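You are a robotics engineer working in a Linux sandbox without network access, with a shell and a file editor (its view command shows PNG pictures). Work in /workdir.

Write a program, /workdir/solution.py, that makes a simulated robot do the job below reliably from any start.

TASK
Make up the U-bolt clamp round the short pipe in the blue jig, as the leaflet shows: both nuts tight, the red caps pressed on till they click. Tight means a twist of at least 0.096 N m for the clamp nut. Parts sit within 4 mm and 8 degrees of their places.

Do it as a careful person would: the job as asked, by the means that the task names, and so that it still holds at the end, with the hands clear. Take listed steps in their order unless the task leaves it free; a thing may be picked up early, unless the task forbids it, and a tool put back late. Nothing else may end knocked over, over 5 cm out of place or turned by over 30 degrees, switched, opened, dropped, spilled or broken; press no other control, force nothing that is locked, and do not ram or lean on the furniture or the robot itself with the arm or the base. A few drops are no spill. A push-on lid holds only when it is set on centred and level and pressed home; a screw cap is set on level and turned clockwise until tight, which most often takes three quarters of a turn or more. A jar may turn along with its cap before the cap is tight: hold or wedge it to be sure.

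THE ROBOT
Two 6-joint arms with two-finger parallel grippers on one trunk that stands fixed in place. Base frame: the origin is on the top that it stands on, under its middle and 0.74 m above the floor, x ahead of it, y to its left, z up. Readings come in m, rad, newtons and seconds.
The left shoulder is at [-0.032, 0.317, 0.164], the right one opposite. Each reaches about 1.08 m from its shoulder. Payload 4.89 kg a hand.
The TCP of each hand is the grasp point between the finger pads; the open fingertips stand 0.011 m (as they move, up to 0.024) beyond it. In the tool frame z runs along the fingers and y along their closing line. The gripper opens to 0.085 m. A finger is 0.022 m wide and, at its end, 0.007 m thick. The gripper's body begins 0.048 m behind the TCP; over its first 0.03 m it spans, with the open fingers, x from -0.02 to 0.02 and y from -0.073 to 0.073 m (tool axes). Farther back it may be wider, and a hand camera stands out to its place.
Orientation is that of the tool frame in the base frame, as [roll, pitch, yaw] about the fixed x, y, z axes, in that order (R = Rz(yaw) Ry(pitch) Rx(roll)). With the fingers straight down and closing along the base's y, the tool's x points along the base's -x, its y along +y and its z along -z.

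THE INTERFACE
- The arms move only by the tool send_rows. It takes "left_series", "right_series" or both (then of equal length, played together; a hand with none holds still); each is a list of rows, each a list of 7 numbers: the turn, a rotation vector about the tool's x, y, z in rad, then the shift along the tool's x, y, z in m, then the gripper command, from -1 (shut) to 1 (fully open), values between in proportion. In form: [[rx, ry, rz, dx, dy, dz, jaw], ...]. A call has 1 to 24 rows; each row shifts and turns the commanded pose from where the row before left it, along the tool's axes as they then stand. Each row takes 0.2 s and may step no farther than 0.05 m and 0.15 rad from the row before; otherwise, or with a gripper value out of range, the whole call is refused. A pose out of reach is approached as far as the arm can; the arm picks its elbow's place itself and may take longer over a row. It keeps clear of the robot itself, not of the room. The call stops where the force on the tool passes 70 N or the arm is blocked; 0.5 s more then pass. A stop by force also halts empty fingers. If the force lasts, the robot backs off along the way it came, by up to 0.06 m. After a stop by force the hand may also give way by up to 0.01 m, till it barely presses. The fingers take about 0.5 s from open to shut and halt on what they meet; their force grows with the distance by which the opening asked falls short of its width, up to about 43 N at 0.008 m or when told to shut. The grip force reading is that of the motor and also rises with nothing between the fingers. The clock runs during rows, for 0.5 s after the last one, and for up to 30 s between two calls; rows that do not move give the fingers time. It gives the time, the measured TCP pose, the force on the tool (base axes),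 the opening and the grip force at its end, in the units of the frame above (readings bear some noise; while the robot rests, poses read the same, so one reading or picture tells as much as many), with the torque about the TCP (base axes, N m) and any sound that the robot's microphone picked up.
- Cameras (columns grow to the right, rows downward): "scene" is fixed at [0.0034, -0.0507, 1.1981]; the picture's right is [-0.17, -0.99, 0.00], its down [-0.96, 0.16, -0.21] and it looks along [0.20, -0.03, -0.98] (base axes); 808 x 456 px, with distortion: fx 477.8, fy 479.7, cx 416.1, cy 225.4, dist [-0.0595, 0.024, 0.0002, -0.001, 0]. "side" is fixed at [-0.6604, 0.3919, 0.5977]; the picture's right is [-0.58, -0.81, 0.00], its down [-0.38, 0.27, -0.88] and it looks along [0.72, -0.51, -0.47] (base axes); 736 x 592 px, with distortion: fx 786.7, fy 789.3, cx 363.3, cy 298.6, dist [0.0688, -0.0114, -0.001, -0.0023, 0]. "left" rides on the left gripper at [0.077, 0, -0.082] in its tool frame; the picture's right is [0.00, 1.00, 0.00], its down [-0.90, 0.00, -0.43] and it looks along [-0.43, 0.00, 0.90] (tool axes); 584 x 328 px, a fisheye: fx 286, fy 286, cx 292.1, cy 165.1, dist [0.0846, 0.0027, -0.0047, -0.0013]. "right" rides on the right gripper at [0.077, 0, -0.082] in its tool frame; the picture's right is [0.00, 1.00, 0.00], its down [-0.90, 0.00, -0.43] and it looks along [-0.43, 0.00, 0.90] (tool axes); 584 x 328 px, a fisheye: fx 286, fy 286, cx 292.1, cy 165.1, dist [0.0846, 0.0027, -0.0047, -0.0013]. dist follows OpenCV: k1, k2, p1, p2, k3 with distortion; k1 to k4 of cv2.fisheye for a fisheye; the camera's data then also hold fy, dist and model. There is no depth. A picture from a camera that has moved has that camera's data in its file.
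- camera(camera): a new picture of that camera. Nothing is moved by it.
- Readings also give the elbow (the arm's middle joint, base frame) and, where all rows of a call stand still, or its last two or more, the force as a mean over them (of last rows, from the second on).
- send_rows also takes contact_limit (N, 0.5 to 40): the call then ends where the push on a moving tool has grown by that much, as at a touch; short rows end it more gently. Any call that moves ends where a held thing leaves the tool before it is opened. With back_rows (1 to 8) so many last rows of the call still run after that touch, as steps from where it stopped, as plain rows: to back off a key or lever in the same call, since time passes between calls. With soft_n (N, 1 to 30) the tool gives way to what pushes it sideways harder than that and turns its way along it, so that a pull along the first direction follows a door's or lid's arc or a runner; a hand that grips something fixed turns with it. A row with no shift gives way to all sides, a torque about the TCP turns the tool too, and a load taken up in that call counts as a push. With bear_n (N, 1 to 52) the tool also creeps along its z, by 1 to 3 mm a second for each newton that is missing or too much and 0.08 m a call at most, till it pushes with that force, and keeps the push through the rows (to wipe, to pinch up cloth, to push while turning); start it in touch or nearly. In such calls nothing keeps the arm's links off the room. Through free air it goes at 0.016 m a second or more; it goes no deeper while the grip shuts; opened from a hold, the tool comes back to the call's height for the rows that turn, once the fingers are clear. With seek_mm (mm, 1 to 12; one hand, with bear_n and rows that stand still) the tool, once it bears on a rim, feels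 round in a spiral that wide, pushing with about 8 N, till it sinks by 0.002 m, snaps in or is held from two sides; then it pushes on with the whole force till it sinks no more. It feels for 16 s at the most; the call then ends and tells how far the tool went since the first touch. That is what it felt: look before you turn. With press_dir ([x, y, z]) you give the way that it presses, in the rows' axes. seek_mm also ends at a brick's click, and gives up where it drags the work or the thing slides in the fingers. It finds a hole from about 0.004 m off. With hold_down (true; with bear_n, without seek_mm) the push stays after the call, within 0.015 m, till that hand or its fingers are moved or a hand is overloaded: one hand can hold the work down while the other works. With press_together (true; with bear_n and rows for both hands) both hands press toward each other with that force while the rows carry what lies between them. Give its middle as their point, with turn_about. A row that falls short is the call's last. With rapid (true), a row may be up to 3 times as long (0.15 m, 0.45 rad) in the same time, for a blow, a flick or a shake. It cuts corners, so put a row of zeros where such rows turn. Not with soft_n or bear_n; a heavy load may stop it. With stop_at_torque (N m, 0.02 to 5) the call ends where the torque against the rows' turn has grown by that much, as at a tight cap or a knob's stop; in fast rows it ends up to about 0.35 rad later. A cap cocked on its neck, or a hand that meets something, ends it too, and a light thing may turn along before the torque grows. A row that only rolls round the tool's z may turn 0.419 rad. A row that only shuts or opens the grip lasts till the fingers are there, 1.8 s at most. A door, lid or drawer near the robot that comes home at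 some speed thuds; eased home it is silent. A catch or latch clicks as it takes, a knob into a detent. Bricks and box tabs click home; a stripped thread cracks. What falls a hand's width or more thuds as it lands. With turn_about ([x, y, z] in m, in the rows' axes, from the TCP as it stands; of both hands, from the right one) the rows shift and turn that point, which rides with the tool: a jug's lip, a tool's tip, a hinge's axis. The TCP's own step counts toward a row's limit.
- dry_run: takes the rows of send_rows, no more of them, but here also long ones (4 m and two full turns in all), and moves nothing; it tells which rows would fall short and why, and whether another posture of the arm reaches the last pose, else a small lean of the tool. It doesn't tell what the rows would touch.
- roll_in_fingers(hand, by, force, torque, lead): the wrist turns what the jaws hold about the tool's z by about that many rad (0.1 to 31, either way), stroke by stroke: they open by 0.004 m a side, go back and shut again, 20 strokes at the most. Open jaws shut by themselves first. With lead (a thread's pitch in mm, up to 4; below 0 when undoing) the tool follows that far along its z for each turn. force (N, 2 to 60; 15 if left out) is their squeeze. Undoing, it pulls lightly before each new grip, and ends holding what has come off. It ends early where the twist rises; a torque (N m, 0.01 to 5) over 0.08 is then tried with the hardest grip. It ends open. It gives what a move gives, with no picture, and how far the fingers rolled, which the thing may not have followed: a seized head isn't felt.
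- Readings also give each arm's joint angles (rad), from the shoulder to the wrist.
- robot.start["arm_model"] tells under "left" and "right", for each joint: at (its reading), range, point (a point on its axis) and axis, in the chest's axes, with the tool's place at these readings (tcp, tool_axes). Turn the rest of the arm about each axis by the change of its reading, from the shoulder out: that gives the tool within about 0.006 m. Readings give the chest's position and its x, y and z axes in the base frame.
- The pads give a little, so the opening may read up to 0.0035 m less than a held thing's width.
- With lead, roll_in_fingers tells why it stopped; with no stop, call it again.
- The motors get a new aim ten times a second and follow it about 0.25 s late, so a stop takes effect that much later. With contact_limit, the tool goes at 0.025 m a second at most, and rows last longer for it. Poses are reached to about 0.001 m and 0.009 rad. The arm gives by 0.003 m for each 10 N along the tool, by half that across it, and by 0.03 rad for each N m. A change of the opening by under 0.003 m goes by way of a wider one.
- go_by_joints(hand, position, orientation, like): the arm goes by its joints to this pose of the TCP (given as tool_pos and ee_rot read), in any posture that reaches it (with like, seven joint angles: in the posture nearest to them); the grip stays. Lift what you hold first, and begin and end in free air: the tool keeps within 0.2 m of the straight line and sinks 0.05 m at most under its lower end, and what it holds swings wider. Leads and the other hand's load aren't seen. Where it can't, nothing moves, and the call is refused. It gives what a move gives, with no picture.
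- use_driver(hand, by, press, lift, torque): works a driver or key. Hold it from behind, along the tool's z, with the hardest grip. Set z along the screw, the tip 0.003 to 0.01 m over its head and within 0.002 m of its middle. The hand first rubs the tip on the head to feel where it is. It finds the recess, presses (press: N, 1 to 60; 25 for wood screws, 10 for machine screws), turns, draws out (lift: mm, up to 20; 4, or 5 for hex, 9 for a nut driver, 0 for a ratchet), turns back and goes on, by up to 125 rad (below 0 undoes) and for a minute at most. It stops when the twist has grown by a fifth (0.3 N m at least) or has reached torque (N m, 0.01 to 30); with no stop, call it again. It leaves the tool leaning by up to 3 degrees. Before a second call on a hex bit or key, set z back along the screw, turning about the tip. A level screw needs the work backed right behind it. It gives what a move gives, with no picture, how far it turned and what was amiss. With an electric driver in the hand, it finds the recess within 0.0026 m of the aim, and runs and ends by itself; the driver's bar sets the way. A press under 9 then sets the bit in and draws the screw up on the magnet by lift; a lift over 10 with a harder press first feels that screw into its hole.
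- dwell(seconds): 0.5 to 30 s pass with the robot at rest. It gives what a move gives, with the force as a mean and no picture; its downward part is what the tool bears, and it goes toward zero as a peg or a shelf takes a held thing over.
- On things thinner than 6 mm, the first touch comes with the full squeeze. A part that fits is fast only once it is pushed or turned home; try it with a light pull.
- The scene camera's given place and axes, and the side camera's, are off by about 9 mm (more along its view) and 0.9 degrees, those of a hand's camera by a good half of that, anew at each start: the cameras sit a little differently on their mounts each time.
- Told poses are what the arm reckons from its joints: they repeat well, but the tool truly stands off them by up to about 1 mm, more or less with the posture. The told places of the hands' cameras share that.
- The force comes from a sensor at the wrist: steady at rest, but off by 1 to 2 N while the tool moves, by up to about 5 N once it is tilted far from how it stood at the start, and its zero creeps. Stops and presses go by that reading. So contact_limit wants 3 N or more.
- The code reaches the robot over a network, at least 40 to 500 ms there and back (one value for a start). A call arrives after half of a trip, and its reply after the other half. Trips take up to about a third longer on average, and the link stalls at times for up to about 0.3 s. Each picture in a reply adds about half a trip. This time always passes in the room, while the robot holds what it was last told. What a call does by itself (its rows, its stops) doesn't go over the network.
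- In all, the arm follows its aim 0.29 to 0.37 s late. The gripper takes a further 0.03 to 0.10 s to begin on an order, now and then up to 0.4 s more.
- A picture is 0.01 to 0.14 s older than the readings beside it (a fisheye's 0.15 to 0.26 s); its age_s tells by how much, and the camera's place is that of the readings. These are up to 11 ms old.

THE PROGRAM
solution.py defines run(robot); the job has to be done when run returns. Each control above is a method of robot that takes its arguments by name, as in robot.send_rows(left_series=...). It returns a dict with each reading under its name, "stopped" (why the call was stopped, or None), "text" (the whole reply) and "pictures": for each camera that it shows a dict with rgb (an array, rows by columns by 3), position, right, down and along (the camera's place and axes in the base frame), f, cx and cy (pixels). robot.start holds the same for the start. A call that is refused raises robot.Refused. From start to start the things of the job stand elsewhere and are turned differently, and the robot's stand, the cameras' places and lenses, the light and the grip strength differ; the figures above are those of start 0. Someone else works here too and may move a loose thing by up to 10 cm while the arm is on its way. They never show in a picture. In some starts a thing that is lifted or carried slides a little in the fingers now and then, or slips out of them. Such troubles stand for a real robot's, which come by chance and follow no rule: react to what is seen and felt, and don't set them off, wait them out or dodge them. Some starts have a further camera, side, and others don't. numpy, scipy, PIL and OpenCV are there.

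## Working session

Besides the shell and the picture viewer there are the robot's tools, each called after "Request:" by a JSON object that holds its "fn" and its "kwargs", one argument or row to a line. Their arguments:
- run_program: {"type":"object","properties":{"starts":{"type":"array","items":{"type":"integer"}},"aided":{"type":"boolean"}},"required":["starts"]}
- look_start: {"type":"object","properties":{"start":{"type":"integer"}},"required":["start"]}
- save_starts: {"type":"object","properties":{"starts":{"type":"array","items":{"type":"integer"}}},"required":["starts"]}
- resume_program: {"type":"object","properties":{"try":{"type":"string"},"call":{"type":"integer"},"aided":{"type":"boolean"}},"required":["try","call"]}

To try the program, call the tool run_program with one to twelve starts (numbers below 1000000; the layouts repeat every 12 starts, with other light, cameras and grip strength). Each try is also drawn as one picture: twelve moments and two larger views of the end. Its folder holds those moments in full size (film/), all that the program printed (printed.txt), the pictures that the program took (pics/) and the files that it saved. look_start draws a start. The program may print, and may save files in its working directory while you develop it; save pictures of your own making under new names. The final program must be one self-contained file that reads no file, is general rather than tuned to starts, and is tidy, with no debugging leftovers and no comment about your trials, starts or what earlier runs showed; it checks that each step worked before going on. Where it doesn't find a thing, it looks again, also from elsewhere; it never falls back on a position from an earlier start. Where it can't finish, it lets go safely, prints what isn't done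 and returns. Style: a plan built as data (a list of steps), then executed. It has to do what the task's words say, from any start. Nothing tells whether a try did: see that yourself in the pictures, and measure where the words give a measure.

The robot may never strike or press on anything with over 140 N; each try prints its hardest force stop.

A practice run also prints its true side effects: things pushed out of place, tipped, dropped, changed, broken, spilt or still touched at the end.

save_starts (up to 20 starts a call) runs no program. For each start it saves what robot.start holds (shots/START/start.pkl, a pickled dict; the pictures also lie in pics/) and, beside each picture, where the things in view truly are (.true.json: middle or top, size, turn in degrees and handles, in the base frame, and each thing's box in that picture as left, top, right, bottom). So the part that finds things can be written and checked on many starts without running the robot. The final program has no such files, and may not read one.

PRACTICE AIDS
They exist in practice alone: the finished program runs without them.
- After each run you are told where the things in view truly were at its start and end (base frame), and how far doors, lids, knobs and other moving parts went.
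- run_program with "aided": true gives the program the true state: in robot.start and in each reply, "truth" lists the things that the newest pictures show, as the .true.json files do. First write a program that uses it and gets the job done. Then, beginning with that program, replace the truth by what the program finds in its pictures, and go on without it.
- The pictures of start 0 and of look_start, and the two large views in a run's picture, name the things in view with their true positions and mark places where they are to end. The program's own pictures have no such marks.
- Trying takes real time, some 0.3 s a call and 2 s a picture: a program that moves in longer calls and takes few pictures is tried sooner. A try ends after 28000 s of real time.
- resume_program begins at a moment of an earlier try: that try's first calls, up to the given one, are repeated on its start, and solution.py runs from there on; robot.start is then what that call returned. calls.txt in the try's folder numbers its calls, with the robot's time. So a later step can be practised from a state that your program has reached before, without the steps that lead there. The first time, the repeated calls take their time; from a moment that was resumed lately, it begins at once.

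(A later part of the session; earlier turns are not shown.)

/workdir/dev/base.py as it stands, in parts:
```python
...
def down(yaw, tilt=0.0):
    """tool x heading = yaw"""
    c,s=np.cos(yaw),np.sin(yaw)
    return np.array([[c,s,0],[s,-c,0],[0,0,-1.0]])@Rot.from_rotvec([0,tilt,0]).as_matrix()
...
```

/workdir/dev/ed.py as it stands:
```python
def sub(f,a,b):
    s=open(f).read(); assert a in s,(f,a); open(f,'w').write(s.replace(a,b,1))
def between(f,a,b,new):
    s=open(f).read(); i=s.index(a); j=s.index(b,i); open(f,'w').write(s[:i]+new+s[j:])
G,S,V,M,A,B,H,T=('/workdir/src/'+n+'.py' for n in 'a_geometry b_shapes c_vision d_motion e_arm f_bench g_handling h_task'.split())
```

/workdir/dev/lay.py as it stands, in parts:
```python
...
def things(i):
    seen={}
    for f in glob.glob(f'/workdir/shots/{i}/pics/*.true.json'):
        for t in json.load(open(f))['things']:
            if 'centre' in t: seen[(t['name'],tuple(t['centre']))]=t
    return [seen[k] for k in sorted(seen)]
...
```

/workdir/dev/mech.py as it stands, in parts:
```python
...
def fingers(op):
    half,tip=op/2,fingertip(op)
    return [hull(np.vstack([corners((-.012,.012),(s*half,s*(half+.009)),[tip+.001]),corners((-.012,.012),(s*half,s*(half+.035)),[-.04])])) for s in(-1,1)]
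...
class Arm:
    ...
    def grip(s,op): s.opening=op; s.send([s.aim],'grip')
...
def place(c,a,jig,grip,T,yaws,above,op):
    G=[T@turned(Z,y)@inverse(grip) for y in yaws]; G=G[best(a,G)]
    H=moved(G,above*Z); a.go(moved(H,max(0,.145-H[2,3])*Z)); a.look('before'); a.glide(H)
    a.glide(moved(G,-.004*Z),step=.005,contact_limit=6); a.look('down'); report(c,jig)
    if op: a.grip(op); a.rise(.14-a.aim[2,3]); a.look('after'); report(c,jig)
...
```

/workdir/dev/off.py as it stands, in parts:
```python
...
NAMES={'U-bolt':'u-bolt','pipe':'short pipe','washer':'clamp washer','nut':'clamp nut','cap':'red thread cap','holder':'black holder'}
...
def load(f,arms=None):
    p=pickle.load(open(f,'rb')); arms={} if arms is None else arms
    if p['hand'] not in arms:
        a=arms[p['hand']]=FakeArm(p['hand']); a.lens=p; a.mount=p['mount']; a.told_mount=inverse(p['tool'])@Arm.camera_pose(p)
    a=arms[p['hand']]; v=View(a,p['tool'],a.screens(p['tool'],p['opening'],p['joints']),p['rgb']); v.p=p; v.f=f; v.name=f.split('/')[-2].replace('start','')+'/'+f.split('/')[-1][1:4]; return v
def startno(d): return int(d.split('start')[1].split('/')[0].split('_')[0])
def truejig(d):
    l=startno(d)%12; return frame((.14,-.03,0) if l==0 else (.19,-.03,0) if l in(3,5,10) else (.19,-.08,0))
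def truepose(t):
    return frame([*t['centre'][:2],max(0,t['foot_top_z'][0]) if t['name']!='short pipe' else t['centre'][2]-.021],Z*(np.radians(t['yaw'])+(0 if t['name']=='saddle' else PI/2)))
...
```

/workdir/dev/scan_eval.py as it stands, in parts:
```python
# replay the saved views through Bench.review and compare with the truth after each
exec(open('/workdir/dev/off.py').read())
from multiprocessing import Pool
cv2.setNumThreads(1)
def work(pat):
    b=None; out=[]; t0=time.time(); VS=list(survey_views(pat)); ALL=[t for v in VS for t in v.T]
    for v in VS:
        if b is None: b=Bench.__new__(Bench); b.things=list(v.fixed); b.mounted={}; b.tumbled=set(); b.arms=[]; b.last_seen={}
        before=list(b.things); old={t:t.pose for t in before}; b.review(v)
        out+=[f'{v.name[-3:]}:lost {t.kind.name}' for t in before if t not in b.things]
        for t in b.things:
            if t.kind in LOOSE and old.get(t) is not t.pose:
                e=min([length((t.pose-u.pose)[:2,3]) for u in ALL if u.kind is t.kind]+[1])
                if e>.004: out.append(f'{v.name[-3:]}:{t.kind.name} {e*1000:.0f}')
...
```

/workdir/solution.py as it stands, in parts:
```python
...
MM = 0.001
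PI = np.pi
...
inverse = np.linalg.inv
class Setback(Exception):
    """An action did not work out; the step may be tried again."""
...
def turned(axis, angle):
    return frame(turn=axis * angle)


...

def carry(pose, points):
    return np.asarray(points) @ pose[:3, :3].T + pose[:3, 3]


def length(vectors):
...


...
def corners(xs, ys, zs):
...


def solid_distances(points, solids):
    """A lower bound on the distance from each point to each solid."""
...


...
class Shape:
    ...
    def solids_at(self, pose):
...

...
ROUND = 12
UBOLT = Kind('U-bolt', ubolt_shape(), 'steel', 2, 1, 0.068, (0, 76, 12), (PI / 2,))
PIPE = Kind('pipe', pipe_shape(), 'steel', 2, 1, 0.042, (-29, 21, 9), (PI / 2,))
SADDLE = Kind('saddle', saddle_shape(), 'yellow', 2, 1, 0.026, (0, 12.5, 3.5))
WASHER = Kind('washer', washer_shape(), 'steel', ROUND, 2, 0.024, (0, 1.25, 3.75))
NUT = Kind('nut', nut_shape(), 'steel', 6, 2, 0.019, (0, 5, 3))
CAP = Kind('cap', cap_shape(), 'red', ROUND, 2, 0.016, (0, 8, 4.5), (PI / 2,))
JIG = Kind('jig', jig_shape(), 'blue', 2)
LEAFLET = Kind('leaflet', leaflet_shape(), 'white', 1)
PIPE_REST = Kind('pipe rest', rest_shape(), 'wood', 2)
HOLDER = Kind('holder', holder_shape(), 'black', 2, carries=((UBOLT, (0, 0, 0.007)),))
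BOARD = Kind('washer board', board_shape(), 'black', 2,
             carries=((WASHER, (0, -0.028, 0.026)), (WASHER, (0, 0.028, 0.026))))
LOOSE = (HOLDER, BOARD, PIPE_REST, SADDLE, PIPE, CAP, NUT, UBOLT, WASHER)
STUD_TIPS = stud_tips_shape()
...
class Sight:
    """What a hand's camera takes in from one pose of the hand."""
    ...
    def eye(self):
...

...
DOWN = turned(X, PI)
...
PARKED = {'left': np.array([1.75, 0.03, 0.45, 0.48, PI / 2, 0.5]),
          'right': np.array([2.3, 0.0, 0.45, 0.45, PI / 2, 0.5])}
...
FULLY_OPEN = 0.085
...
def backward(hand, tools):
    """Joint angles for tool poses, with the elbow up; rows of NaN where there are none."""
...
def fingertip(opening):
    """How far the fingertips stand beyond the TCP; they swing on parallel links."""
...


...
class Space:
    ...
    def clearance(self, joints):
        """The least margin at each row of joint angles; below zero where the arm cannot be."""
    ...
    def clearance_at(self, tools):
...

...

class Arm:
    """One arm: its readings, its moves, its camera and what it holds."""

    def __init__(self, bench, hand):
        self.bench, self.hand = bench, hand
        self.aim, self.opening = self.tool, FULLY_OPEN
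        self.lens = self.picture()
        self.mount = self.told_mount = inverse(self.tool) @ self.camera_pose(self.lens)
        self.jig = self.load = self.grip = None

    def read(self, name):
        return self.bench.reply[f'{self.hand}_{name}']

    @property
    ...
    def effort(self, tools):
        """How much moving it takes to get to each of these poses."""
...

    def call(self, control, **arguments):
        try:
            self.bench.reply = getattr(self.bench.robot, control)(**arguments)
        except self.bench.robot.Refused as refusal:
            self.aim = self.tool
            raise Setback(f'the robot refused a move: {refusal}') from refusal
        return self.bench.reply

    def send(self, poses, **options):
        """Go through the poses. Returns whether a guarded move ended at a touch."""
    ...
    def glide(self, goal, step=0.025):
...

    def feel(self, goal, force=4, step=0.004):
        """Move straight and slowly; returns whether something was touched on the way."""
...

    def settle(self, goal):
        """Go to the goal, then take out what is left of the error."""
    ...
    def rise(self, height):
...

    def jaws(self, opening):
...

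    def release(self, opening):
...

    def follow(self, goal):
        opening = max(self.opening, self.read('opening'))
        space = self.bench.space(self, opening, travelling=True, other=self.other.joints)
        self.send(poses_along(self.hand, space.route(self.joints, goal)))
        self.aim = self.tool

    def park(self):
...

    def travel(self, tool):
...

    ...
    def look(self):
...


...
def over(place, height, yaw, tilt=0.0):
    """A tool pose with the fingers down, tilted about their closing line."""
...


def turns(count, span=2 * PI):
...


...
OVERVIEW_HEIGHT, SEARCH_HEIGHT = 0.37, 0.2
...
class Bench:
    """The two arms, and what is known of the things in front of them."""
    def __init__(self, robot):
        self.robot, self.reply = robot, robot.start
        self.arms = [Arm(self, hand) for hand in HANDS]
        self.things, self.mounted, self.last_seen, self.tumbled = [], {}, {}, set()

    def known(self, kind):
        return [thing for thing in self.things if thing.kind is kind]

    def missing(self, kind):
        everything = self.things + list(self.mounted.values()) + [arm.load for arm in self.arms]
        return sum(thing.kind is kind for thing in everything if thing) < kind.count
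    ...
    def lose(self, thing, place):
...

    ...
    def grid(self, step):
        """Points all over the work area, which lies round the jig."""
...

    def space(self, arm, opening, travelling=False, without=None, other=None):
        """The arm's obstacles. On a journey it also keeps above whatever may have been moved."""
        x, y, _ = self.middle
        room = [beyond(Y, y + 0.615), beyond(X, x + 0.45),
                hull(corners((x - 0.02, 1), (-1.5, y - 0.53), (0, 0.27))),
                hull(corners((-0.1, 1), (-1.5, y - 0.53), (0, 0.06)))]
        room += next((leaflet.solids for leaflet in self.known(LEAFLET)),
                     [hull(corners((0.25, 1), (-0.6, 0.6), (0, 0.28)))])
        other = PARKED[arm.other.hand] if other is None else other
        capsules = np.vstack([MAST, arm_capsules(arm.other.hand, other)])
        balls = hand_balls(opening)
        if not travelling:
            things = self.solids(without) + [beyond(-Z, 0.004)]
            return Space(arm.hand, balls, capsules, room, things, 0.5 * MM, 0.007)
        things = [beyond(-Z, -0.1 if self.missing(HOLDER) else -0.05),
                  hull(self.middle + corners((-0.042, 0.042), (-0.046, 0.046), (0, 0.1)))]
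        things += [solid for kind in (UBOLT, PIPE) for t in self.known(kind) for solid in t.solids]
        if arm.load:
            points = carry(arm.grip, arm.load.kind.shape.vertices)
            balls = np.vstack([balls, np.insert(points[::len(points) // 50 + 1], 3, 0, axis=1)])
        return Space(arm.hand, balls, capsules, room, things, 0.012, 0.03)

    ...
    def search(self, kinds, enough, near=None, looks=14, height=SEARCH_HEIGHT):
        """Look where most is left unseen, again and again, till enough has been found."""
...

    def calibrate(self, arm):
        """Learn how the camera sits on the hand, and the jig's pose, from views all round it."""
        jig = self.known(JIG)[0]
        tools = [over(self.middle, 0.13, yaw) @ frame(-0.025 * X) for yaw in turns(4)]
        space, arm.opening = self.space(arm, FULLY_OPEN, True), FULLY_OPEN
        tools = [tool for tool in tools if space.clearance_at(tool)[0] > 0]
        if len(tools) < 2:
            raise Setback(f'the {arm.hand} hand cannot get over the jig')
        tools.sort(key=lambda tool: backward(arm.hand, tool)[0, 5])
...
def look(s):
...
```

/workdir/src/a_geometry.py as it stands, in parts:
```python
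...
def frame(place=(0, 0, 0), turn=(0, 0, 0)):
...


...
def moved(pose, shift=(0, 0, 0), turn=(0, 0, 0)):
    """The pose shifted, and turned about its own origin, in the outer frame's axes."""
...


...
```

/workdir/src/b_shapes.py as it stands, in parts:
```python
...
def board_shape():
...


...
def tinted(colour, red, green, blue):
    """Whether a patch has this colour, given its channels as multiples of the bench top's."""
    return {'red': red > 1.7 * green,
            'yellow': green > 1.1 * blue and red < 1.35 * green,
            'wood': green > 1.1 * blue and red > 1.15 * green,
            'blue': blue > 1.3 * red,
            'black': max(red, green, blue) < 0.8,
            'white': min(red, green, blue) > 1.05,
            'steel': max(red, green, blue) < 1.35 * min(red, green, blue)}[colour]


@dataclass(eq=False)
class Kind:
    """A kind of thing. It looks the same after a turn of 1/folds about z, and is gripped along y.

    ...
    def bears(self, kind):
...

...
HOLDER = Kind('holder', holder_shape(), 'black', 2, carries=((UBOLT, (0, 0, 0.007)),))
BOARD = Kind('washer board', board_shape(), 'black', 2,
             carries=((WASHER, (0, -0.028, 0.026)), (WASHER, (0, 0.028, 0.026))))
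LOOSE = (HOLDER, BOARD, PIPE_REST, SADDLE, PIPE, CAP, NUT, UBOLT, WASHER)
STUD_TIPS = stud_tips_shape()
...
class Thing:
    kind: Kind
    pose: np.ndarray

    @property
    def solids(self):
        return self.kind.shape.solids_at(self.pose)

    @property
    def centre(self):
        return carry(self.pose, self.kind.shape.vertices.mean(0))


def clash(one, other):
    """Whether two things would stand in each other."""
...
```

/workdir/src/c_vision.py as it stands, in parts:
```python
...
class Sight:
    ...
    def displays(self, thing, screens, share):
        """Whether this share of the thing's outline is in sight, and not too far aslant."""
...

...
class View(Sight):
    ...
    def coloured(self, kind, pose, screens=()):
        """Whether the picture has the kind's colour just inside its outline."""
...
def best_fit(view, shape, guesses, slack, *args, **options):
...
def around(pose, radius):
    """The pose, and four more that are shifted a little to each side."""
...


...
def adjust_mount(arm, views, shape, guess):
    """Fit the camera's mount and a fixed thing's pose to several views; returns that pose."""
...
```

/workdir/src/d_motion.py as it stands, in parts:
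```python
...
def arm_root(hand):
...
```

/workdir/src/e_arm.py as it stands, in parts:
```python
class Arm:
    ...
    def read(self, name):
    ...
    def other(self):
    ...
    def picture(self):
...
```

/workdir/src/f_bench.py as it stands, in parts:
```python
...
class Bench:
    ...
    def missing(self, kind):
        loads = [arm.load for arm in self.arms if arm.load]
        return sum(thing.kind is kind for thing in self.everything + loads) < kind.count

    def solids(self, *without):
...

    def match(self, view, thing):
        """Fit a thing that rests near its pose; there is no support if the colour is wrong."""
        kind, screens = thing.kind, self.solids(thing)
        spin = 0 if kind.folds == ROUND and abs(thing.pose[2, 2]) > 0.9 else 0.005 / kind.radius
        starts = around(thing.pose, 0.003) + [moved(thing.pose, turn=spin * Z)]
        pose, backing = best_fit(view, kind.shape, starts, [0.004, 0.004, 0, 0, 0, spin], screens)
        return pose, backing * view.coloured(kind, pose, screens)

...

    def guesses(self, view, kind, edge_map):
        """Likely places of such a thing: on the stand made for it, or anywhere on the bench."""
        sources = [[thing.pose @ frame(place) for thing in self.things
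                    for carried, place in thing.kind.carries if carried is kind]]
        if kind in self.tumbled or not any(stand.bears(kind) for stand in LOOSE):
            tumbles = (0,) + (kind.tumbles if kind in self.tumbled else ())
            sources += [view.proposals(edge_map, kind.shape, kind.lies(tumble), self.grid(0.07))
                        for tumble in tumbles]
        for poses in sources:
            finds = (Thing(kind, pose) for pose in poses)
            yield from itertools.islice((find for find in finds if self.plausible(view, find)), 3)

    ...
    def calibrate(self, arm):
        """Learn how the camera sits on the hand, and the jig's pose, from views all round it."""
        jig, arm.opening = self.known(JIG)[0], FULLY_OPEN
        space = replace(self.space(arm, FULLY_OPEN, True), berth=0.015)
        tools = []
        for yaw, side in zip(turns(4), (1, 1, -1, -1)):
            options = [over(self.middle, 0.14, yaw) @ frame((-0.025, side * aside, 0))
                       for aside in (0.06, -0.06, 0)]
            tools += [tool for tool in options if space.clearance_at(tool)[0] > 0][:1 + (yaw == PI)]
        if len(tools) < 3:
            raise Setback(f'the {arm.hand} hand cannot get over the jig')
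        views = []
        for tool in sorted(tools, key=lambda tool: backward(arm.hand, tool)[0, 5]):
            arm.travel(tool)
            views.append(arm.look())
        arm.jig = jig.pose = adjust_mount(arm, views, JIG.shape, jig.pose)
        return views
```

View /tmp/m.png

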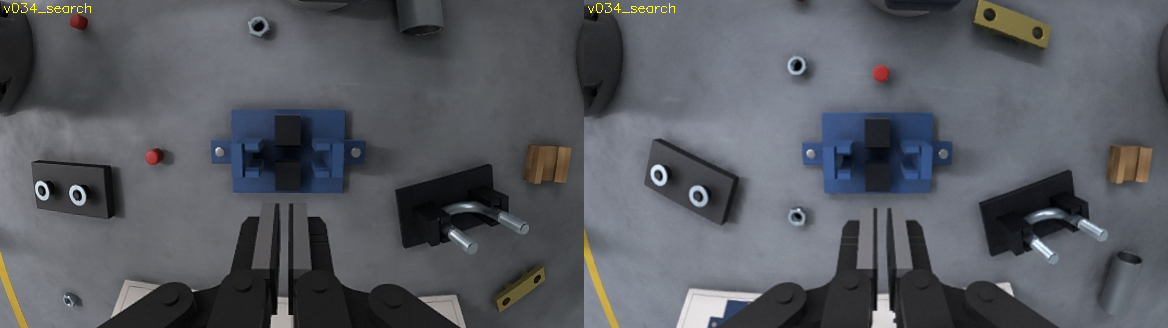

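```bash
cd /workdir && python - <<'E'
exec(open('dev/ed.py').read())
between(S,"    return {'red'","\n\n@dataclass",'''    return {'red': red > 1.5 * green,
            'yellow': green > 1.1 * blue and red < 1.25 * green,
            'wood': green > 1.2 * blue and red > 1.17 * green,
            'blue': blue > 1.3 * red,
            'black': green < 0.5,
            'grey': 0.33 < green < 1,
            'white': min(red, green, blue) > 1.05,
            'steel': green > 0.5 and max(red, green, blue) < 1.25 * min(red, green, blue)}[colour]
''')
sub(S,"board_shape(), 'black'","board_shape(), 'grey'")
sub(S,"    pose: np.ndarray\n","    pose: np.ndarray\n    support: float = 1.0\n")
sub(S,"LOOSE = (HOLDER, BOARD, PIPE_REST, SADDLE, PIPE, CAP, NUT, UBOLT, WASHER)","LOOSE = (BOARD, WASHER, HOLDER, UBOLT, PIPE_REST, SADDLE, CAP, NUT, PIPE)")
between(B,'    def match(','    def guesses','''    def match(self, view, thing, screens):
        """Fit a thing that rests near its pose; there is no support if the colour is wrong."""
        kind = thing.kind
        spin = 0 if kind.folds == ROUND and abs(thing.pose[2, 2]) > 0.9 else 0.005 / kind.radius
        starts = around(thing.pose, 0.003) + [moved(thing.pose, turn=spin * Z)]
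        pose, backing = best_fit(view, kind.shape, starts, [0.004, 0.004, 0, 0, 0, spin], screens)
        return Thing(kind, pose, backing * view.coloured(kind, pose, screens))

    def review(self, view, kinds=LOOSE):
        """Bring what is known up to date with a picture."""
        for thing in [thing for thing in self.things if thing.kind in kinds]:
            if view.displays(thing, self.hiding(thing), 0.65):
                find = self.match(view, thing, self.solids(thing))
                if find.support > 0.75 * thing.kind.support:
                    thing.pose, thing.support = find.pose, find.support
                else:
                    self.forget(thing)
        edge_map = functools.cache(lambda count: view.edge_map(self.solids()))
        for kind in filter(self.missing, kinds):
            guesses = self.guesses(view, kind, edge_map(len(self.things)))
            finds = [self.match(view, guess, self.solids()) for guess in guesses]
            for find in sorted(finds, key=lambda find: -find.support):
                if (find.support > kind.support and self.missing(kind)
                        and self.plausible(view, find) and self.laden(view, find)):
                    self.things = [thing for thing in self.things if not clash(thing, find)] + [find]

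    def forget(self, thing):
        self.things.remove(thing)
        self.last_seen[thing.kind] = thing.centre

    def hiding(self, thing):
        """The solids that may hide a thing, apart from those of its own stand."""
        stands = [other for other in self.things if other.kind.bears(thing.kind)]
        return self.solids(thing, *stands)

    def plausible(self, view, find):
        """A find has its colour, is in plain sight, and stands in nothing that is surer than it."""
        surer = [thing for thing in self.everything if thing.support >= min(find.support, 0.7)]
        return (view.coloured(find.kind, find.pose, self.solids())
                and view.displays(find, self.hiding(find), 0.78)
                and not any(clash(thing, find) for thing in surer))

    def laden(self, view, stand):
        """Whether a stand shows one of the parts that must still be on it, if there are any."""
        parts = [Thing(kind, stand.pose @ frame(place)) for kind, place in stand.kind.carries
                 if self.missing(kind) and kind not in self.tumbled]
        finds = [self.match(view, part, self.solids() + stand.solids) for part in parts]
        return not parts or any(find.support > find.kind.support for find in finds)

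''')
sub(B,"        arm.jig = jig.pose = adjust_mount(arm, views, JIG.shape, jig.pose)\n","        arm.jig = jig.pose = adjust_mount(arm, views, JIG.shape, jig.pose)\n")
sub(B,"if thing.support >= min(find.support, 0.7)]","\n                 if thing.kind not in LOOSE or thing.support >= min(find.support, 0.7)]")
sub(B,"self.everything \n","self.everything\n")
E
time OMP_NUM_THREADS=1 python dev/scan_eval.py
```

```text
013_start21 5 22s missing ['washer', 'pipe rest', 'saddle', 'nut', 'pipe'] []
013_start20 19 44s missing [] ['011:washer board 6', '011:washer 6', '011:washer 7', '011:holder 6', '011:U-bolt 5', '011:cap 4', '011:nut 7', '017:holder 5']
013_start23 5 19s missing ['pipe rest', 'saddle', 'cap', 'pipe'] []
013_start22 19 58s missing [] []
014_start21 5 21s missing ['washer', 'pipe rest', 'saddle', 'nut', 'pipe'] []
014_start23 17 46s missing [] ['024:lost washer', '040:pipe 5']
014_start25 17 45s missing [] []
014_start26 17 33s missing [] []
014_start27 17 41s missing [] []
014_start28 17 35s missing [] []
014_start29 17 45s missing [] ['024:pipe 191']
014_start30 5 21s missing ['washer board', 'washer', 'holder', 'U-bolt', 'pipe rest', 'nut', 'pipe'] []
014_start32 17 31s missing [] []
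014_start31 17 50s missing [] []
014_start34 17 38s missing [] ['024:pipe 178', '034:lost pipe']
real	4m45.768s
user	8m59.394s
sys	0m4.970s
```

```bash
cd /workdir && cat > src/g_handling.py <<'E'


# ---------------------------------------------------------------- handling

CARRY_HEIGHT, HOVER_HEIGHT, STAND_OFF = 0.122, 0.15, 0.045
STUD_HEIGHT, UBOLT_SEAT = 0.096, frame(0.007 * Z)


@dataclass
class Grasp:
    """A way to take a thing: the tool's pose (hold) in the frame of the thing, spun about z."""
    arm: Arm
    thing: Thing
    spin: float
    hold: np.ndarray
    plain: bool
    roomy: bool

    @property
    def tool(self):
        return self.thing.pose @ turned(Z, self.spin) @ self.hold

    @property
    def opening(self):
        return self.thing.kind.width + (0.017 if self.roomy else 0.008)

    @property
    def hover(self):
        return max(HOVER_HEIGHT, self.tool[2, 3] + STAND_OFF + 0.03)

    def possible(self):
        arm, near = self.arm, moved(self.tool, STAND_OFF * Z)
        if not arm.can_descend(self.tool, self.opening, self.thing, self.roomy):
            return False
        sight = Sight(arm, near, arm.screens(near, self.opening, backward(arm.hand, near)[0]))
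        return sight.displays(self.thing, arm.bench.hiding(self.thing), 0.7)


def hold_on(kind, tilt=0.0, aside=0.0):
    x, z, depth = np.array(kind.hold) * MM
    return over((x, 0), z, 0, tilt) @ frame((aside, 0, depth - fingertip(kind.width)))


def holds(thing):
    """Ways to hold a thing, each with its cost: tilted, off centre or shallow ones cost more."""
    kind = thing.kind
    tips = corners((-0.011, 0.011), [0], [fingertip(kind.width)])
    for spin, tilt, aside in itertools.product(
            turns(kind.folds), np.arange(-4, 5) * PI / 16, (0, -0.004, 0.004, -0.008, 0.008)):
        hold = hold_on(kind, tilt, aside)
        tool = thing.pose @ turned(Z, spin) @ hold
        if tool[2, 2] < -0.65 and abs(tool[2, 1]) < 0.1:
            short = max(0.5 * MM - carry(tool, tips)[:, 2].min(), 0) / -tool[2, 2]
            plain = kind is UBOLT or not (tilt or aside)
            if short < (kind.hold[2] - 0.5) * MM:
                cost = 30 * (not plain) + 15 * abs(tilt) + 800 * abs(aside) + 4000 * short
                yield cost, spin, hold @ frame(-short * Z), plain


def choose_grasp(bench, step):
    """The cheapest possible grasp of a part for this step, unlike any that has failed."""
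    options = []
    for thing in bench.known(step.kind):
        for (cost, *way), arm in itertools.product(holds(thing), bench.arms):
            tool = Grasp(arm, thing, *way, True).tool
            cost += arm.effort(tool)[0]
            for shift, turn in (difference(tool, failed) for failed in bench.failed):
                cost += 45 * np.exp(-length(shift) / 0.012 - length(turn * (5, 5, 0.5)))
            if np.isfinite(cost):
                options += [(cost + 12 * (not roomy), Grasp(arm, thing, *way, roomy))
                            for roomy in (True, False)]
    for _, grasp in sorted(options, key=lambda option: option[0]):
        if grasp.possible() and (not grasp.plain or seats(grasp.arm, step, grasp.hold)):
            return grasp
    for thing in bench.known(step.kind):
        bench.forget(thing)
    raise Setback(f'neither hand can get at the {step.kind.name}')


def seats(arm, step, hold):
    """The poses of the step's seat that the arm can reach with this hold, the nearest first."""
    poses = [arm.jig @ step.seat @ turned(Z, yaw) for yaw in turns(2)]
    poses = [pose for pose in poses
             if arm.can_descend(moved(pose @ hold, 0.006 * Z), step.kind.width + 0.012, ASSEMBLY)]
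    return sorted(poses, key=lambda pose: arm.effort(pose @ hold)[0])


def pick_up(grasp):
    """Come down on a thing, looking twice on the way, grip it and lift it."""
    arm, thing, bench = grasp.arm, grasp.thing, grasp.arm.bench
    arm.opening = grasp.opening
    bench.failed.append(grasp.tool)
    arm.travel(at_height(grasp.tool, grasp.hover))
    for _ in range(2):
        bench.review(arm.look())
        if thing not in bench.things:
            bench.failed.pop()
            raise Setback(f'the {thing.kind.name} is not where it was seen')
        if arm.feel(moved(grasp.tool, STAND_OFF * Z), 5):
            raise Setback(f'something is in the way to the {thing.kind.name}')
    arm.settle(moved(grasp.tool, (STAND_OFF - 0.005) * Z))
    if arm.feel(grasp.tool) and arm.tool[2, 3] > grasp.tool[2, 3] + 0.002:
        raise Setback(f'the fingers met something over the {thing.kind.name}')
    arm.jaws(0)
    if abs(arm.read('opening') - thing.kind.width) > 0.002:
        bench.forget(thing)
        raise Setback(f'the fingers did not close squarely on the {thing.kind.name}')
    bench.failed.pop()
    bench.things.remove(thing)
    arm.load, arm.grip = Thing(thing.kind, thing.pose @ turned(Z, grasp.spin)), inverse(grasp.hold)
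    arm.glide(moved(arm.aim, 0.02 * Z), 0.006)
    arm.rise(carrying(arm, arm.load.pose)[2, 3])


def carrying(arm, pose, height=CARRY_HEIGHT):
    """The tool's pose that holds the load over this pose, with its underside at this height."""
    underside = carry(pose, arm.load.kind.shape.vertices)[:, 2].min()
    return moved(pose, (height - underside) * Z) @ inverse(arm.grip)


def measure_grip(arm, view):
    """See how the load sits in the fingers now."""
    kind, axes = arm.load.kind, view.tool[:3, :3]
    starts = [view.tool @ frame(shift) @ arm.grip
              for shift in corners((0, -0.002, 0.002), [0], (0, 0.002))]
    slack = [0.003, 0.0003, 0.0015, 0, 0.04, 0]
    pose, backing = best_fit(view, kind.shape, starts, slack, axes=axes)
    if backing > 0.35:
        arm.grip = inverse(view.tool) @ pose


def measure_studs(arm, view):
    """How the U-bolt's tips stand off their place, as a motion; it has some play in the jig."""
    upright = arm.jig @ UBOLT_SEAT
    screens = arm.load.kind.shape.solids_at(view.tool @ arm.grip)
    screens += [solid for thing in arm.bench.mounted.values() if thing.kind in (NUT, CAP)
                for solid in thing.solids]
    pose, backing = best_fit(view, STUD_TIPS, around(upright, 0.0012),
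                             [0.001, 0.002, 0, 0, 0, 0.02], screens, reaches=(3, 2, 1.5))
    return pose @ inverse(upright) if backing > 0.4 else np.eye(4)


def free_place(arm):
    """A clear place on the bench where the load can be stood, and taken again from above."""
    bench, kind = arm.bench, arm.load.kind
    spots = bench.grid(0.035)
    spots = spots[(solid_distances(spots + 0.004 * Z, bench.solids()).min(1) > kind.radius + 0.025)
                  & (length(spots - bench.middle) < 0.33) & (spots[:, 0] > 0.14)]
    poses = np.array([frame(spot, yaw * Z) for spot in spots for yaw in turns(8)]).reshape(-1, 4, 4)
    for pose in poses[arm.effort(poses @ inverse(arm.grip)).argsort()]:
        if all(arm.can_descend(pose @ hold, kind.width + 0.017, roomy=True)
               for hold in (inverse(arm.grip), hold_on(kind))):
            return pose
    raise Setback(f'there is no free place for the {kind.name}')


def put_down(arm, pose):
    kind = arm.load.kind
    arm.travel(carrying(arm, pose))
    measure_grip(arm, arm.look())
    arm.feel(moved(pose, 0.012 * Z) @ inverse(arm.grip))
    arm.feel(moved(pose, -0.004 * Z) @ inverse(arm.grip), 3, 0.0015)
    if (arm.tool @ arm.grip)[2, 3] > pose[2, 3] + 0.006:
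        raise Setback(f'something is under the {kind.name}')
    arm.bench.things.append(Thing(kind, pose))
    arm.release(kind.width + 0.012)
    arm.rise(HOVER_HEIGHT)


def fetch(bench, step):
    """Get the step's part into a hand, upright; an awkward one goes by way of a free place."""
    kind = step.kind
    for _ in range(6):
        arm = next((arm for arm in bench.arms if arm.load), None)
        if arm and arm.ready:
            return arm
        if arm:
            put_down(arm, free_place(arm))
        elif bench.search(LOOSE, lambda: bench.known(kind), bench.last_seen.get(kind)):
            grasp = choose_grasp(bench, step)
            grasp.arm.ready = grasp.plain
            pick_up(grasp)
        else:
            bench.tumbled.add(kind)
            raise Setback(f'no {kind.name} is to be seen')
    raise Setback(f'the {kind.name} could not be taken upright')
E
cat > src/h_task.py <<'E'


# ---------------------------------------------------------------- the job

ATTEMPTS = 8
PITCH = 1.75 * MM
NUT_HOME, NUT_HEIGHT, CAP_HEIGHT = 0.0745, 0.01, 0.0146
SNUG, TIGHT = 0.07, 0.18
POKES = np.array([(0, 0), (1.2, 0), (-1.2, 0), (0, 1.2), (0, -1.2), (2.4, 0), (-2.4, 0)]) * MM


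@dataclass(eq=False)
class Step:
    """One step of the job. place is where its part sits (mm) and yaw its turn, in the jig's frame."""
    name: str
    action: object
    kind: Kind = None
    place: tuple = (0, 0, 0)
    yaw: float = 0.0

    @property
    def seat(self):
        return frame(np.array(self.place) * MM, self.yaw * Z)


def find_jig(bench, step):
    for arm in bench.arms:
        if not arm.parked:
            arm.rise(OVERVIEW_HEIGHT)
    fixtures = LEAFLET, JIG
    if not bench.search(fixtures, lambda: not any(map(bench.missing, fixtures)),
                        bench.middle + 0.15 * X, height=OVERVIEW_HEIGHT):
        raise Setback('the jig or the leaflet is not to be seen')
    for arm in sorted(bench.arms, key=lambda arm: arm.parked):
        if arm.jig is None:
            for view in bench.calibrate(arm):
                bench.review(view)


def find_parts(bench, step):
    bench.search(LOOSE, lambda: not any(map(bench.missing, LOOSE)))
    absent = [kind.name for kind in LOOSE if kind.hold and bench.missing(kind)]
    if absent:
        raise Setback('not to be seen: ' + ', '.join(absent))


def mount(bench, step):
    if step not in bench.mounted:
        insert(fetch(bench, step), step)
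    inspect(bench, step)


def insert(arm, step):
    """Line the load up by sight, and feel it down onto its seat."""
    kind, seat = step.kind, nearest_seat(arm, step, inverse(arm.grip))
    sidestep = frame(0.03 * Y * (kind in (PIPE, SADDLE)))
    arm.travel(carrying(arm, seat) @ sidestep)
    view = arm.look()
    measure_grip(arm, view)
    if kind is not UBOLT:
        seat = measure_studs(arm, view) @ seat
    arm.glide(carrying(arm, seat))
    arm.bench.clicked = False
    force, pace = (6, 0.004) if kind.radius > 0.03 else (3, 0.0015)
    for poke in POKES:
        aim = moved(seat, (*poke, 0))
        arm.settle(carrying(arm, aim, STUD_HEIGHT + 0.006))
        arm.feel(moved(aim, -0.004 * Z) @ inverse(arm.grip), force, pace)
        if (arm.tool @ arm.grip)[2, 3] < seat[2, 3] + 0.0045:
            arm.bench.mounted[step] = Thing(kind, aim)
            arm.release(kind.width + 0.012)
            arm.rise(HOVER_HEIGHT)
            return
        arm.glide(carrying(arm, aim, STUD_HEIGHT + 0.006), 0.01)
    raise Setback(f'the {kind.name} does not go down onto its seat')


def nearest_seat(arm, step, hold):
    for seat in seats(arm, step, hold):
        return seat
    raise Setback(f'the {arm.hand} hand cannot reach the place of the {step.kind.name}')


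def inspect(bench, step):
    """Look, from several sides if need be, whether the step's part lies on its seat."""
    arm, thing = bench.working_arm, bench.mounted[step]
    arm.opening = FULLY_OPEN
    for tool in sorted(bench.jig_lookouts(arm), key=lambda tool: arm.effort(tool)[0]):
        arm.travel(tool)
        slack = [0.002, 0.002, 0.001, 0, 0, 0 if thing.kind.folds == ROUND else 0.05]
        pose, backing = best_fit(arm.look(), thing.kind.shape, around(thing.pose, 0.0015), slack,
                                 bench.solids(thing), reaches=(3, 2, 1.5))
        if backing > 0.42 and length(difference(pose, arm.jig @ step.seat)[0]) < 0.004:
            return
    del bench.mounted[step]
    bench.lose(thing, thing.centre)
    raise Setback(f'the {thing.kind.name} does not lie on its seat')


def stand_over(bench, step, opening):
    """Bring the empty hand over the step's stud; returns the arm and its pose there."""
    arm = bench.working_arm
    tool = at_height(nearest_seat(arm, step, hold_on(step.kind)) @ DOWN, HOVER_HEIGHT)
    arm.opening = opening
    arm.travel(tool)
    return arm, tool


def screw(bench, step, torque, stroke, calls):
    """Turn a nut till the twist reaches the torque, then feel whether it is right down."""
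    arm, tool = stand_over(bench, step, NUT.width + 0.012)
    reach = fingertip(NUT.width)
    working = at_height(tool, NUT_HOME + 0.0015 + PITCH * stroke / (2 * PI) + reach)
    for _ in range(calls):
        arm.settle(at_height(tool, STUD_HEIGHT + 0.003 + reach))
        if arm.feel(working) and arm.tool[2, 3] > working[2, 3] + 0.002:
            raise Setback('the fingers do not go down beside the nut')
        if arm.roll(stroke, torque, PITCH):
            break
    else:
        raise Setback('the nut does not come tight')
    arm.glide(at_height(arm.aim, NUT_HOME + NUT_HEIGHT + 0.003 + reach))
    arm.jaws(NUT.width - 0.0045)
    high = arm.read('opening') > NUT.width - 0.0025
    arm.jaws(NUT.width + 0.012)
    arm.rise(HOVER_HEIGHT)
    if high:
        raise Setback('the nut binds before it is down')


def run_down(bench, step):
    screw(bench, step, SNUG, stroke=14, calls=5)


def tighten(bench, step):
    screw(bench, step, TIGHT, stroke=4, calls=2)


def press_cap(bench, step):
    """Press on the cap with the shut fingertips till its click is heard."""
    arm, tool = stand_over(bench, step, 0.001)
    top = step.seat[2, 3] + CAP_HEIGHT + fingertip(0.001)
    for force in (12, 20, 30):
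        arm.settle(at_height(tool, top + 0.006))
        arm.feel(at_height(tool, top - 0.005), 3, 0.0015)
        arm.send([arm.aim] * 8, bear_n=force)
        if bench.clicked:
            arm.rise(HOVER_HEIGHT)
            return
    raise Setback('the cap does not click')


def stand_back(bench, step):
    for arm in bench.arms:
        arm.park()
    if not all(arm.parked for arm in bench.arms):
        raise Setback('a hand is not clear')


PLAN = [
    Step('find the jig', find_jig),
    Step('find the parts', find_parts),
    Step('stand the U-bolt in the jig', mount, UBOLT, (0, 0, 7)),
    Step('lay the pipe between its legs', mount, PIPE, (0, 0, 20.5)),
    Step('put the saddle over the legs', mount, SADDLE, (0, 0, 55), PI / 2),
    Step('put on the left washer', mount, WASHER, (0, 28, 71.5)),
    Step('put on the right washer', mount, WASHER, (0, -28, 71.5)),
    Step('put on the left nut', mount, NUT, (0, 28, 85)),
    Step('run the left nut down', run_down, NUT, (0, 28, 85)),
    Step('put on the right nut', mount, NUT, (0, -28, 85)),
    Step('run the right nut down', run_down, NUT, (0, -28, 85)),
    Step('tighten the left nut', tighten, NUT, (0, 28, 74.5)),
    Step('tighten the right nut', tighten, NUT, (0, -28, 74.5)),
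    Step('check that the left nut is still tight', tighten, NUT, (0, 28, 74.5)),
    Step('put on the left cap', mount, CAP, (0, 28, 88)),
    Step('press the left cap till it clicks', press_cap, CAP, (0, 28, 88)),
    Step('put on the right cap', mount, CAP, (0, -28, 88)),
    Step('press the right cap till it clicks', press_cap, CAP, (0, -28, 88)),
    Step('clear the hands', stand_back),
]


def back_off(bench):
    """Let go of whatever is not properly held, and draw the hands up out of the work."""
    for arm in bench.arms:
        if arm.load:
            arm.rise(carrying(arm, arm.aim @ arm.grip)[2, 3])
        elif arm.aim[2, 3] < HOVER_HEIGHT:
            arm.release(arm.opening or arm.read('opening') + 0.008)
            arm.rise(HOVER_HEIGHT)


def give_up(bench, step):
    """Put back what is in a hand, and clear the hands."""
    for arm in bench.arms:
        if arm.load:
            put_down(arm, arm.load.pose)
    stand_back(bench, step)


def carry_out(bench, step):
    for attempt in range(ATTEMPTS):
        try:
            if attempt:
                back_off(bench)
            step.action(bench, step)
            return True
        except Setback as setback:
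            print(f'{step.name}: {setback}')
    return False


def run(robot):
    bench = Bench(robot)
    for done, step in enumerate(PLAN):
        if not carry_out(bench, step):
            carry_out(bench, Step('let go', give_up))
            print('Not done: ' + '; '.join(step.name for step in PLAN[done:-1] or [step]))
            return
    print('The clamp is made up: both nuts are tight and both caps have clicked.')
E
python - <<'E'
exec(open('dev/ed.py').read())
sub(G,'def carry(','def at_height(pose, height):\n    return moved(pose, (height - pose[2, 3]) * Z)\n\n\ndef carry(')
sub(A,"        self.jig = self.load = self.grip = None\n","        self.jig = self.load = self.grip = None\n        self.ready = False\n")
sub(A,"        return self.bench.reply\n","        self.bench.clicked |= any(word in str(self.bench.reply.get('heard')) for word in CLICKS)\n        return self.bench.reply\n")
sub(A,"\n\nclass Arm:","\n\n# ---------------------------------------------------------------- driving an arm\n\nCLICKS = 'click', 'snap'\n\n\nclass Arm:")
sub(A,"    def call(self,","""    def can_descend(self, tool, opening, without=(), roomy=False):
        \"\"\"Whether the hand can come straight down to this pose, past all but these things.\"\"\"
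        joints = backward(self.hand, [moved(tool, rise * Z) for rise in np.linspace(0, 0.125, 6)])
        if np.isnan(joints).any():
            return False
        space = self.bench.space(self, opening, without=without)
        return (replace(space, gap=0.003, berth=0.018) if roomy else space).clearance(joints).min() > 0

    def call(self,""")
sub(A,"    def follow(self","""    def roll(self, angle, torque, pitch):
        \"\"\"Screw on what is between the fingers. Returns whether the twist stopped it.\"\"\"
        reply = self.call('roll_in_fingers', hand=self.hand, by=angle, torque=torque, lead=pitch / MM)
        self.aim = self.tool
        return 'twist' in (reply['stopped'] or '')

    def follow(self""")
sub(B,"travelling=False, without=None, other=None","travelling=False, without=(), other=None")
sub(B,"self.solids(without) + [beyond","self.solids(*without) + [beyond")
sub(B,"{}, {}, set()\n","{}, {}, set()\n        self.failed, self.clicked = [], False\n\n    @property\n    def working_arm(self):\n        return min(self.arms, key=lambda arm: arm.parked)\n")
between(B,"    def calibrate(","        views = []",'''    def jig_lookouts(self, arm):
        """Poses that show the jig from all round, and in different parts of the picture."""
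        space, tools = replace(self.space(arm, FULLY_OPEN, True), berth=0.015), []
        for yaw, side in zip(turns(4), (1, 1, -1, -1)):
            options = [over(self.middle, 0.14, yaw) @ frame((-0.025, side * aside, 0))
                       for aside in (0.06, -0.06, 0)]
            tools += [tool for tool in options if space.clearance_at(tool)[0] > 0][:1 + (yaw == PI)]
        return tools

    def calibrate(self, arm):
        """Learn how the camera sits on the hand, and the jig's pose; returns the views taken."""
        jig, tools, arm.opening = self.known(JIG)[0], self.jig_lookouts(arm), FULLY_OPEN
        if len(tools) < 3:
            raise Setback(f'the {arm.hand} hand cannot get over the jig')
''')
sub(H,"self.opening, self.thing, self.roomy)","self.opening, [self.thing], self.roomy)")
sub(H,'''    poses = [pose for pose in poses
             if arm.can_descend(moved(pose @ hold, 0.006 * Z), step.kind.width + 0.012, ASSEMBLY)]
''','''    work = [*arm.bench.known(JIG), *arm.bench.mounted.values()]
    poses = [pose for pose in poses if arm.can_descend(pose @ hold, step.kind.width + 0.012, work)]
''')
E
grep -h -i "twist\|strokes" runs/0{08,09,10,11}_start7/printed.txt | cut -c1-400 | head -12; grep -h "roll_in" runs/0{08,09,10,11}_start7/solution.py | cut -c1-250
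cat > dev/feas.py <<'E'
exec(open('/workdir/dev/off.py').read())
class R:
    class Refused(Exception): pass
    def __init__(s,i): s.start=pickle.load(open(f'/workdir/shots/{i}/start.pkl','rb'))
    def camera(s,camera): return s.start
def layout(i):
    seen={(t['name'],tuple(np.round(t['centre'],2))):t for t in lay.things(i)}
    for d in glob.glob('/workdir/runs/01[34]_*')+glob.glob('/workdir/runs/00[345]_*'):
        if startno(d)%12==i:
            for f in glob.glob(d+'/v*.pkl'):
                for t in pickle.load(open(f,'rb')).get('truth') or []:
                    if 'centre' in t: seen[t['name'],tuple(np.round(t['centre'],2))]=t
    b=Bench(R(i)); J=truejig(f'start{i}'); b.things=[Thing(JIG,J)]
    for t in seen.values():
        for k in LOOSE:
            if t['name']==NAMES.get(k.name,k.name) and not any(length(o.pose[:2,3]-t['centre'][:2])<.01 for o in b.known(k)): b.things.append(Thing(k,truepose(t)))
        if t['name']=='leaflet' and b.missing(LEAFLET): b.things.append(Thing(LEAFLET,truepose(t)@frame(-.0965*X)))
    for a in b.arms: a.jig=J; b.reply[a.hand+'_joint angles']=np.insert(PARKED[a.hand],2,0)
    return b
if __name__=='__main__':
  for i in map(int,sys.argv[1:]):
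    b=layout(i); out=[]; t0=time.time()
    for st in PLAN:
        if st.action is mount and b.known(st.kind):
            try: g=choose_grasp(b,st)
            except Setback as e: out.append('!!'+str(e)); continue
            b.things.remove(g.thing); a=g.arm; s=f'{st.kind.name}:{a.hand[0]}{len(seats(a,st,hold_on(st.kind)))}'+('' if g.roomy else ' tight')
            if not g.plain or g.tool[2,2]>-.99:
                a.load=g.thing; a.grip=inverse(g.hold); s+=f' tilt{np.arccos(-g.tool[2,2]):.1f} {(a.grip[:3,3]*1000).round(0)} ->{free_place(a)[:2,3]}'; a.load=None
            b.mounted[st]=Thing(st.kind,a.jig@st.seat); out.append(s)
    print(i,f'{time.time()-t0:.0f}s',[len(b.jig_lookouts(a)) for a in b.arms],[k.name for k in LOOSE if b.missing(k)],' | '.join(out),flush=True)
E
(OMP_NUM_THREADS=1 python dev/feas.py 0 1 2 3 4 5 & OMP_NUM_THREADS=1 python dev/feas.py 6 7 8 9 10 11; wait)
```

```text
#3 roll r 273.6 [ 0.1901 -0.1084  0.1087] err [-0.2  0.7 -3.3] F [0.0, 0.6, -0.4] T [-0.08, -0.01, -0.01] op 0.0291 0.0  {'fingers rolled': 17.628, 'strokes': 7}
strokes: 7
#5 roll r 334.9 [ 0.1906 -0.1086  0.1059] err [ 0.5 -0.2 -2.8] F [0.3, 0.4, -0.4] T [-0.05, 0.01, -0.01] op 0.0291 0.2  {'fingers rolled': 15.708, 'strokes': 6}
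#7 roll r 370.2 [ 0.1903 -0.1087  0.1051] err [-0.3 -0.1 -0.8] F [-0.5, 0.3, -0.2] T [-0.03, -0.08, -0.03] op 0.0297 0.1 the twist at the wrist rose to the torque asked for {'fingers rolled': 4.381, 'strokes': 4}
#2 roll r 384.1 [ 0.1902 -0.1088  0.101 ] err [0. 0. 0.] F [-0.2, -0.1, 0.1] T [0.04, -0.05, -0.01] op 0.0297 0.0 the twist at the wrist rose to the torque asked for {'fingers rolled': 0.0, 'strokes': 2}
#4 roll r 402.6 [ 0.1906 -0.1088  0.1006] err [ 0.4  0.  -0.4] F [-0.2, -0.3, 0.0] T [0.06, -0.05, -0.01] op 0.0297 0.1  {'fingers rolled': 3.002, 'strokes': 3}
#6 roll r 427.5 [ 0.1908 -0.1085  0.1002] err [ 0.2  0.3 -0.4] F [0.0, 0.1, -0.6] T [0.01, 0.01, -0.02] op 0.0297 0.0  {'fingers rolled': 3.002, 'strokes': 3}
        t=time.time(); r=R.call('roll_in_fingers',hand='right',by=31,lead=1.75,torque=.2); R.show('roll'); R.aim=R.tool; rep('roll'); print(time.time()-t)
        r=R.call('roll_in_fingers',hand='right',by=3,lead=1.75,torque=tq); R.show('roll'); R.aim=R.tool; rep('roll')
0 2s [5, 5] ['pipe rest'] U-bolt:r2 | pipe:r2 | saddle:r2 tilt0.2 [-2. -0. 32.] ->[0.163 0.273] | washer:l2 | washer:l2 | nut:l2 | nut:l2 tight tilt0.2 [ 1. -0. 26.] ->[ 0.233 -0.322] | cap:l2 | cap:l2
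6 3s [5, 5] [] U-bolt:r2 | pipe:r2 | saddle:l2 | washer:l2 | washer:l2 | nut:l2 | nut:l2 tight tilt0.2 [-7. -0. 28.] ->[ 0.283 -0.372] | cap:l2 | cap:l2 tilt0.2 [ 2. -0. 27.] ->[ 0.248 -0.372]
7 2s [5, 5] [] U-bolt:r2 | pipe:l2 | saddle:r2 | washer:l2 | washer:l2 | nut:l2 | nut:r2 | cap:l2 | cap:l2 tilt0.2 [ 2. -0. 27.] ->[ 0.248 -0.372]
8 1s [5, 5] [] U-bolt:r2 | pipe:l2 | saddle:r2 | washer:l2 | washer:l2 | nut:l2 | nut:l2 tight | cap:l2 | cap:l2
9 1s [5, 5] [] U-bolt:r2 | pipe:r2 | saddle:r2 | washer:l2 | washer:l2 | nut:l2 | nut:l2 | cap:l2 | cap:l2
1 10s [5, 5] [] U-bolt:r2 | pipe:l2 | saddle:r2 | washer:l2 | washer:l2 | nut:l2 | nut:l2 tight | cap:l2 tight tilt0.0 [ 4. -0. 27.] ->[ 0.318 -0.372] | cap:l2 tight tilt0.2 [-6. -0. 28.] ->[ 0.318 -0.372]
10 5s [5, 5] [] U-bolt:r2 | pipe:r2 | saddle:r2 tilt0.4 [-5. -0. 32.] ->[0.143 0.168] | washer:l2 | washer:l2 | nut:l2 | nut:l2 | cap:r2 | cap:l2 tight tilt0.0 [-8. -0. 27.] ->[ 0.143 -0.252]
11 1s [5, 5] [] U-bolt:r2 | pipe:r2 tilt0.2 [29. -0. 28.] ->[ 0.318 -0.337] | saddle:r2 | washer:l2 | washer:l2 | nut:l2 | nut:l2 | cap:l2 | cap:l2Traceback (most recent call last):
  File "/workdir/dev/feas.py", line 29, in <module>
    a.load=g.thing; a.grip=inverse(g.hold); s+=f' tilt{np.arccos(-g.tool[2,2]):.1f} {(a.grip[:3,3]*1000).round(0)} ->{free_place(a)[:2,3]}'; a.load=None
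                                                                                                                      ~~~~~~~~~~^^^
  File "/workdir/src/g_handling.py", line 154, in free_place
    raise Setback(f'there is no free place for the {kind.name}')
Setback: there is no free place for the pipe
```

```bash
cd /workdir && python - <<'E'
exec(open('dev/ed.py').read())
sub(H,"            cost += arm.effort(tool)[0]\n","            cost += arm.effort(tool)[0] + 25 * max(length(tool[:3, 3] - arm_root(arm.hand)) - 0.5, 0)\n")
between(H,"    spots = bench.grid(0.035)","    raise Setback(f'there is no free",'''    spots = bench.grid(0.025)
    room = solid_distances(spots + 0.004 * Z, bench.solids()).min(1)
    spots = spots[(room > kind.radius + 0.012) & (spots[:, 0] > 0.1)]
    for spot in sorted(spots, key=lambda spot: length(spot - bench.middle) + length(spot - start)):
        poses = np.array([frame(spot, yaw * Z) for yaw in turns(12)])
        for pose in poses[arm.effort(poses @ inverse(arm.grip)).argsort()]:
            if all(arm.can_descend(pose @ hold, kind.width + 0.025, roomy=True)
                   for hold in (inverse(arm.grip), hold_on(kind))):
                return pose
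''')
sub(H,"    bench, kind = arm.bench, arm.load.kind\n    spots","    bench, kind, start = arm.bench, arm.load.kind, arm.load.centre\n    spots")
E
(OMP_NUM_THREADS=1 python dev/feas.py 0 1 2 3 4 5 & OMP_NUM_THREADS=1 python dev/feas.py 6 7 8 9 10 11; wait)
```

```text
0 2s [5, 5] ['pipe rest'] U-bolt:r2 | pipe:l2 | saddle:r2 tilt0.2 [-2. -0. 32.] ->[0.112 0.108] | washer:r2 | washer:r2 | nut:l2 | nut:r2 tilt0.8 [-12.  -0.  24.] ->[ 0.237 -0.167] | cap:l2 | cap:l2
6 3s [5, 5] [] U-bolt:r2 | pipe:r2 | saddle:r2 | washer:r2 | washer:r2 | nut:l2 | nut:l2 tight tilt0.2 [-7. -0. 28.] ->[ 0.112 -0.192] | cap:r2 | cap:l2 tilt0.2 [ 2. -0. 27.] ->[ 0.162 -0.192]
7 2s [5, 5] [] U-bolt:r2 | pipe:l2 | saddle:r2 | washer:r2 | washer:r2 | nut:r2 | nut:r2 | cap:r2 | cap:l2 tilt0.2 [ 2. -0. 27.] ->[ 0.137 -0.242]
8 2s [5, 5] [] U-bolt:r2 | pipe:l2 | saddle:r2 | washer:r2 | washer:l2 | nut:l2 | nut:l2 tight | cap:r2 | cap:l2
9 1s [5, 5] [] U-bolt:r2 | pipe:l2 | saddle:r2 | washer:l2 | washer:l2 | nut:l2 | nut:l2 | cap:r2 | cap:r2
1 9s [5, 5] [] U-bolt:r2 | pipe:l2 | saddle:r2 | washer:r2 | washer:l2 | nut:l2 | nut:r2 tight | cap:l2 tight tilt0.0 [ 4. -0. 27.] ->[0.137 0.008] | cap:l2 tight tilt0.2 [-6. -0. 28.] ->[ 0.112 -0.117]
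10 5s [5, 5] [] U-bolt:l2 | pipe:l2 | saddle:r2 tilt0.4 [-5. -0. 32.] ->[0.112 0.108] | washer:r2 | washer:l2 | nut:r2 | nut:r2 | cap:r2 | cap:l2 tight tilt0.0 [-8. -0. 27.] ->[ 0.112 -0.092]
2 1s [5, 5] [] U-bolt:r2 | pipe:r2 tilt0.4 [19. -0. 44.] ->[ 0.312 -0.042] | saddle:r2 | washer:r2 | washer:l2 | nut:r2 | nut:r2 | cap:r2 | cap:r2
11 2s [5, 5] [] U-bolt:r2 | pipe:r2 tilt0.2 [29. -0. 28.] ->[0.112 0.208] | saddle:l2 | washer:l2 | washer:l2 | nut:r2 | nut:r2 | cap:r2 | cap:l2
3 2s [5, 5] [] U-bolt:r2 | pipe:r2 tight | saddle:l2 | washer:r2 | washer:r2 | nut:r2 | nut:l2 | cap:r2 | cap:r2
4 1s [5, 5] [] U-bolt:r2 | pipe:r2 | saddle:r2 | washer:l2 | washer:l2 | nut:l2 | nut:l2 | cap:r2 | cap:l2
5 3s [5, 5] [] U-bolt:l2 | pipe:l2 tilt0.8 [10. -0. 48.] ->[ 0.112 -0.167] | saddle:l2 | washer:r2 | washer:l2 | nut:r2 | nut:l2 tight tilt0.2 [ 1. -0. 26.] ->[ 0.112 -0.092] | cap:r2 | cap:l2
```

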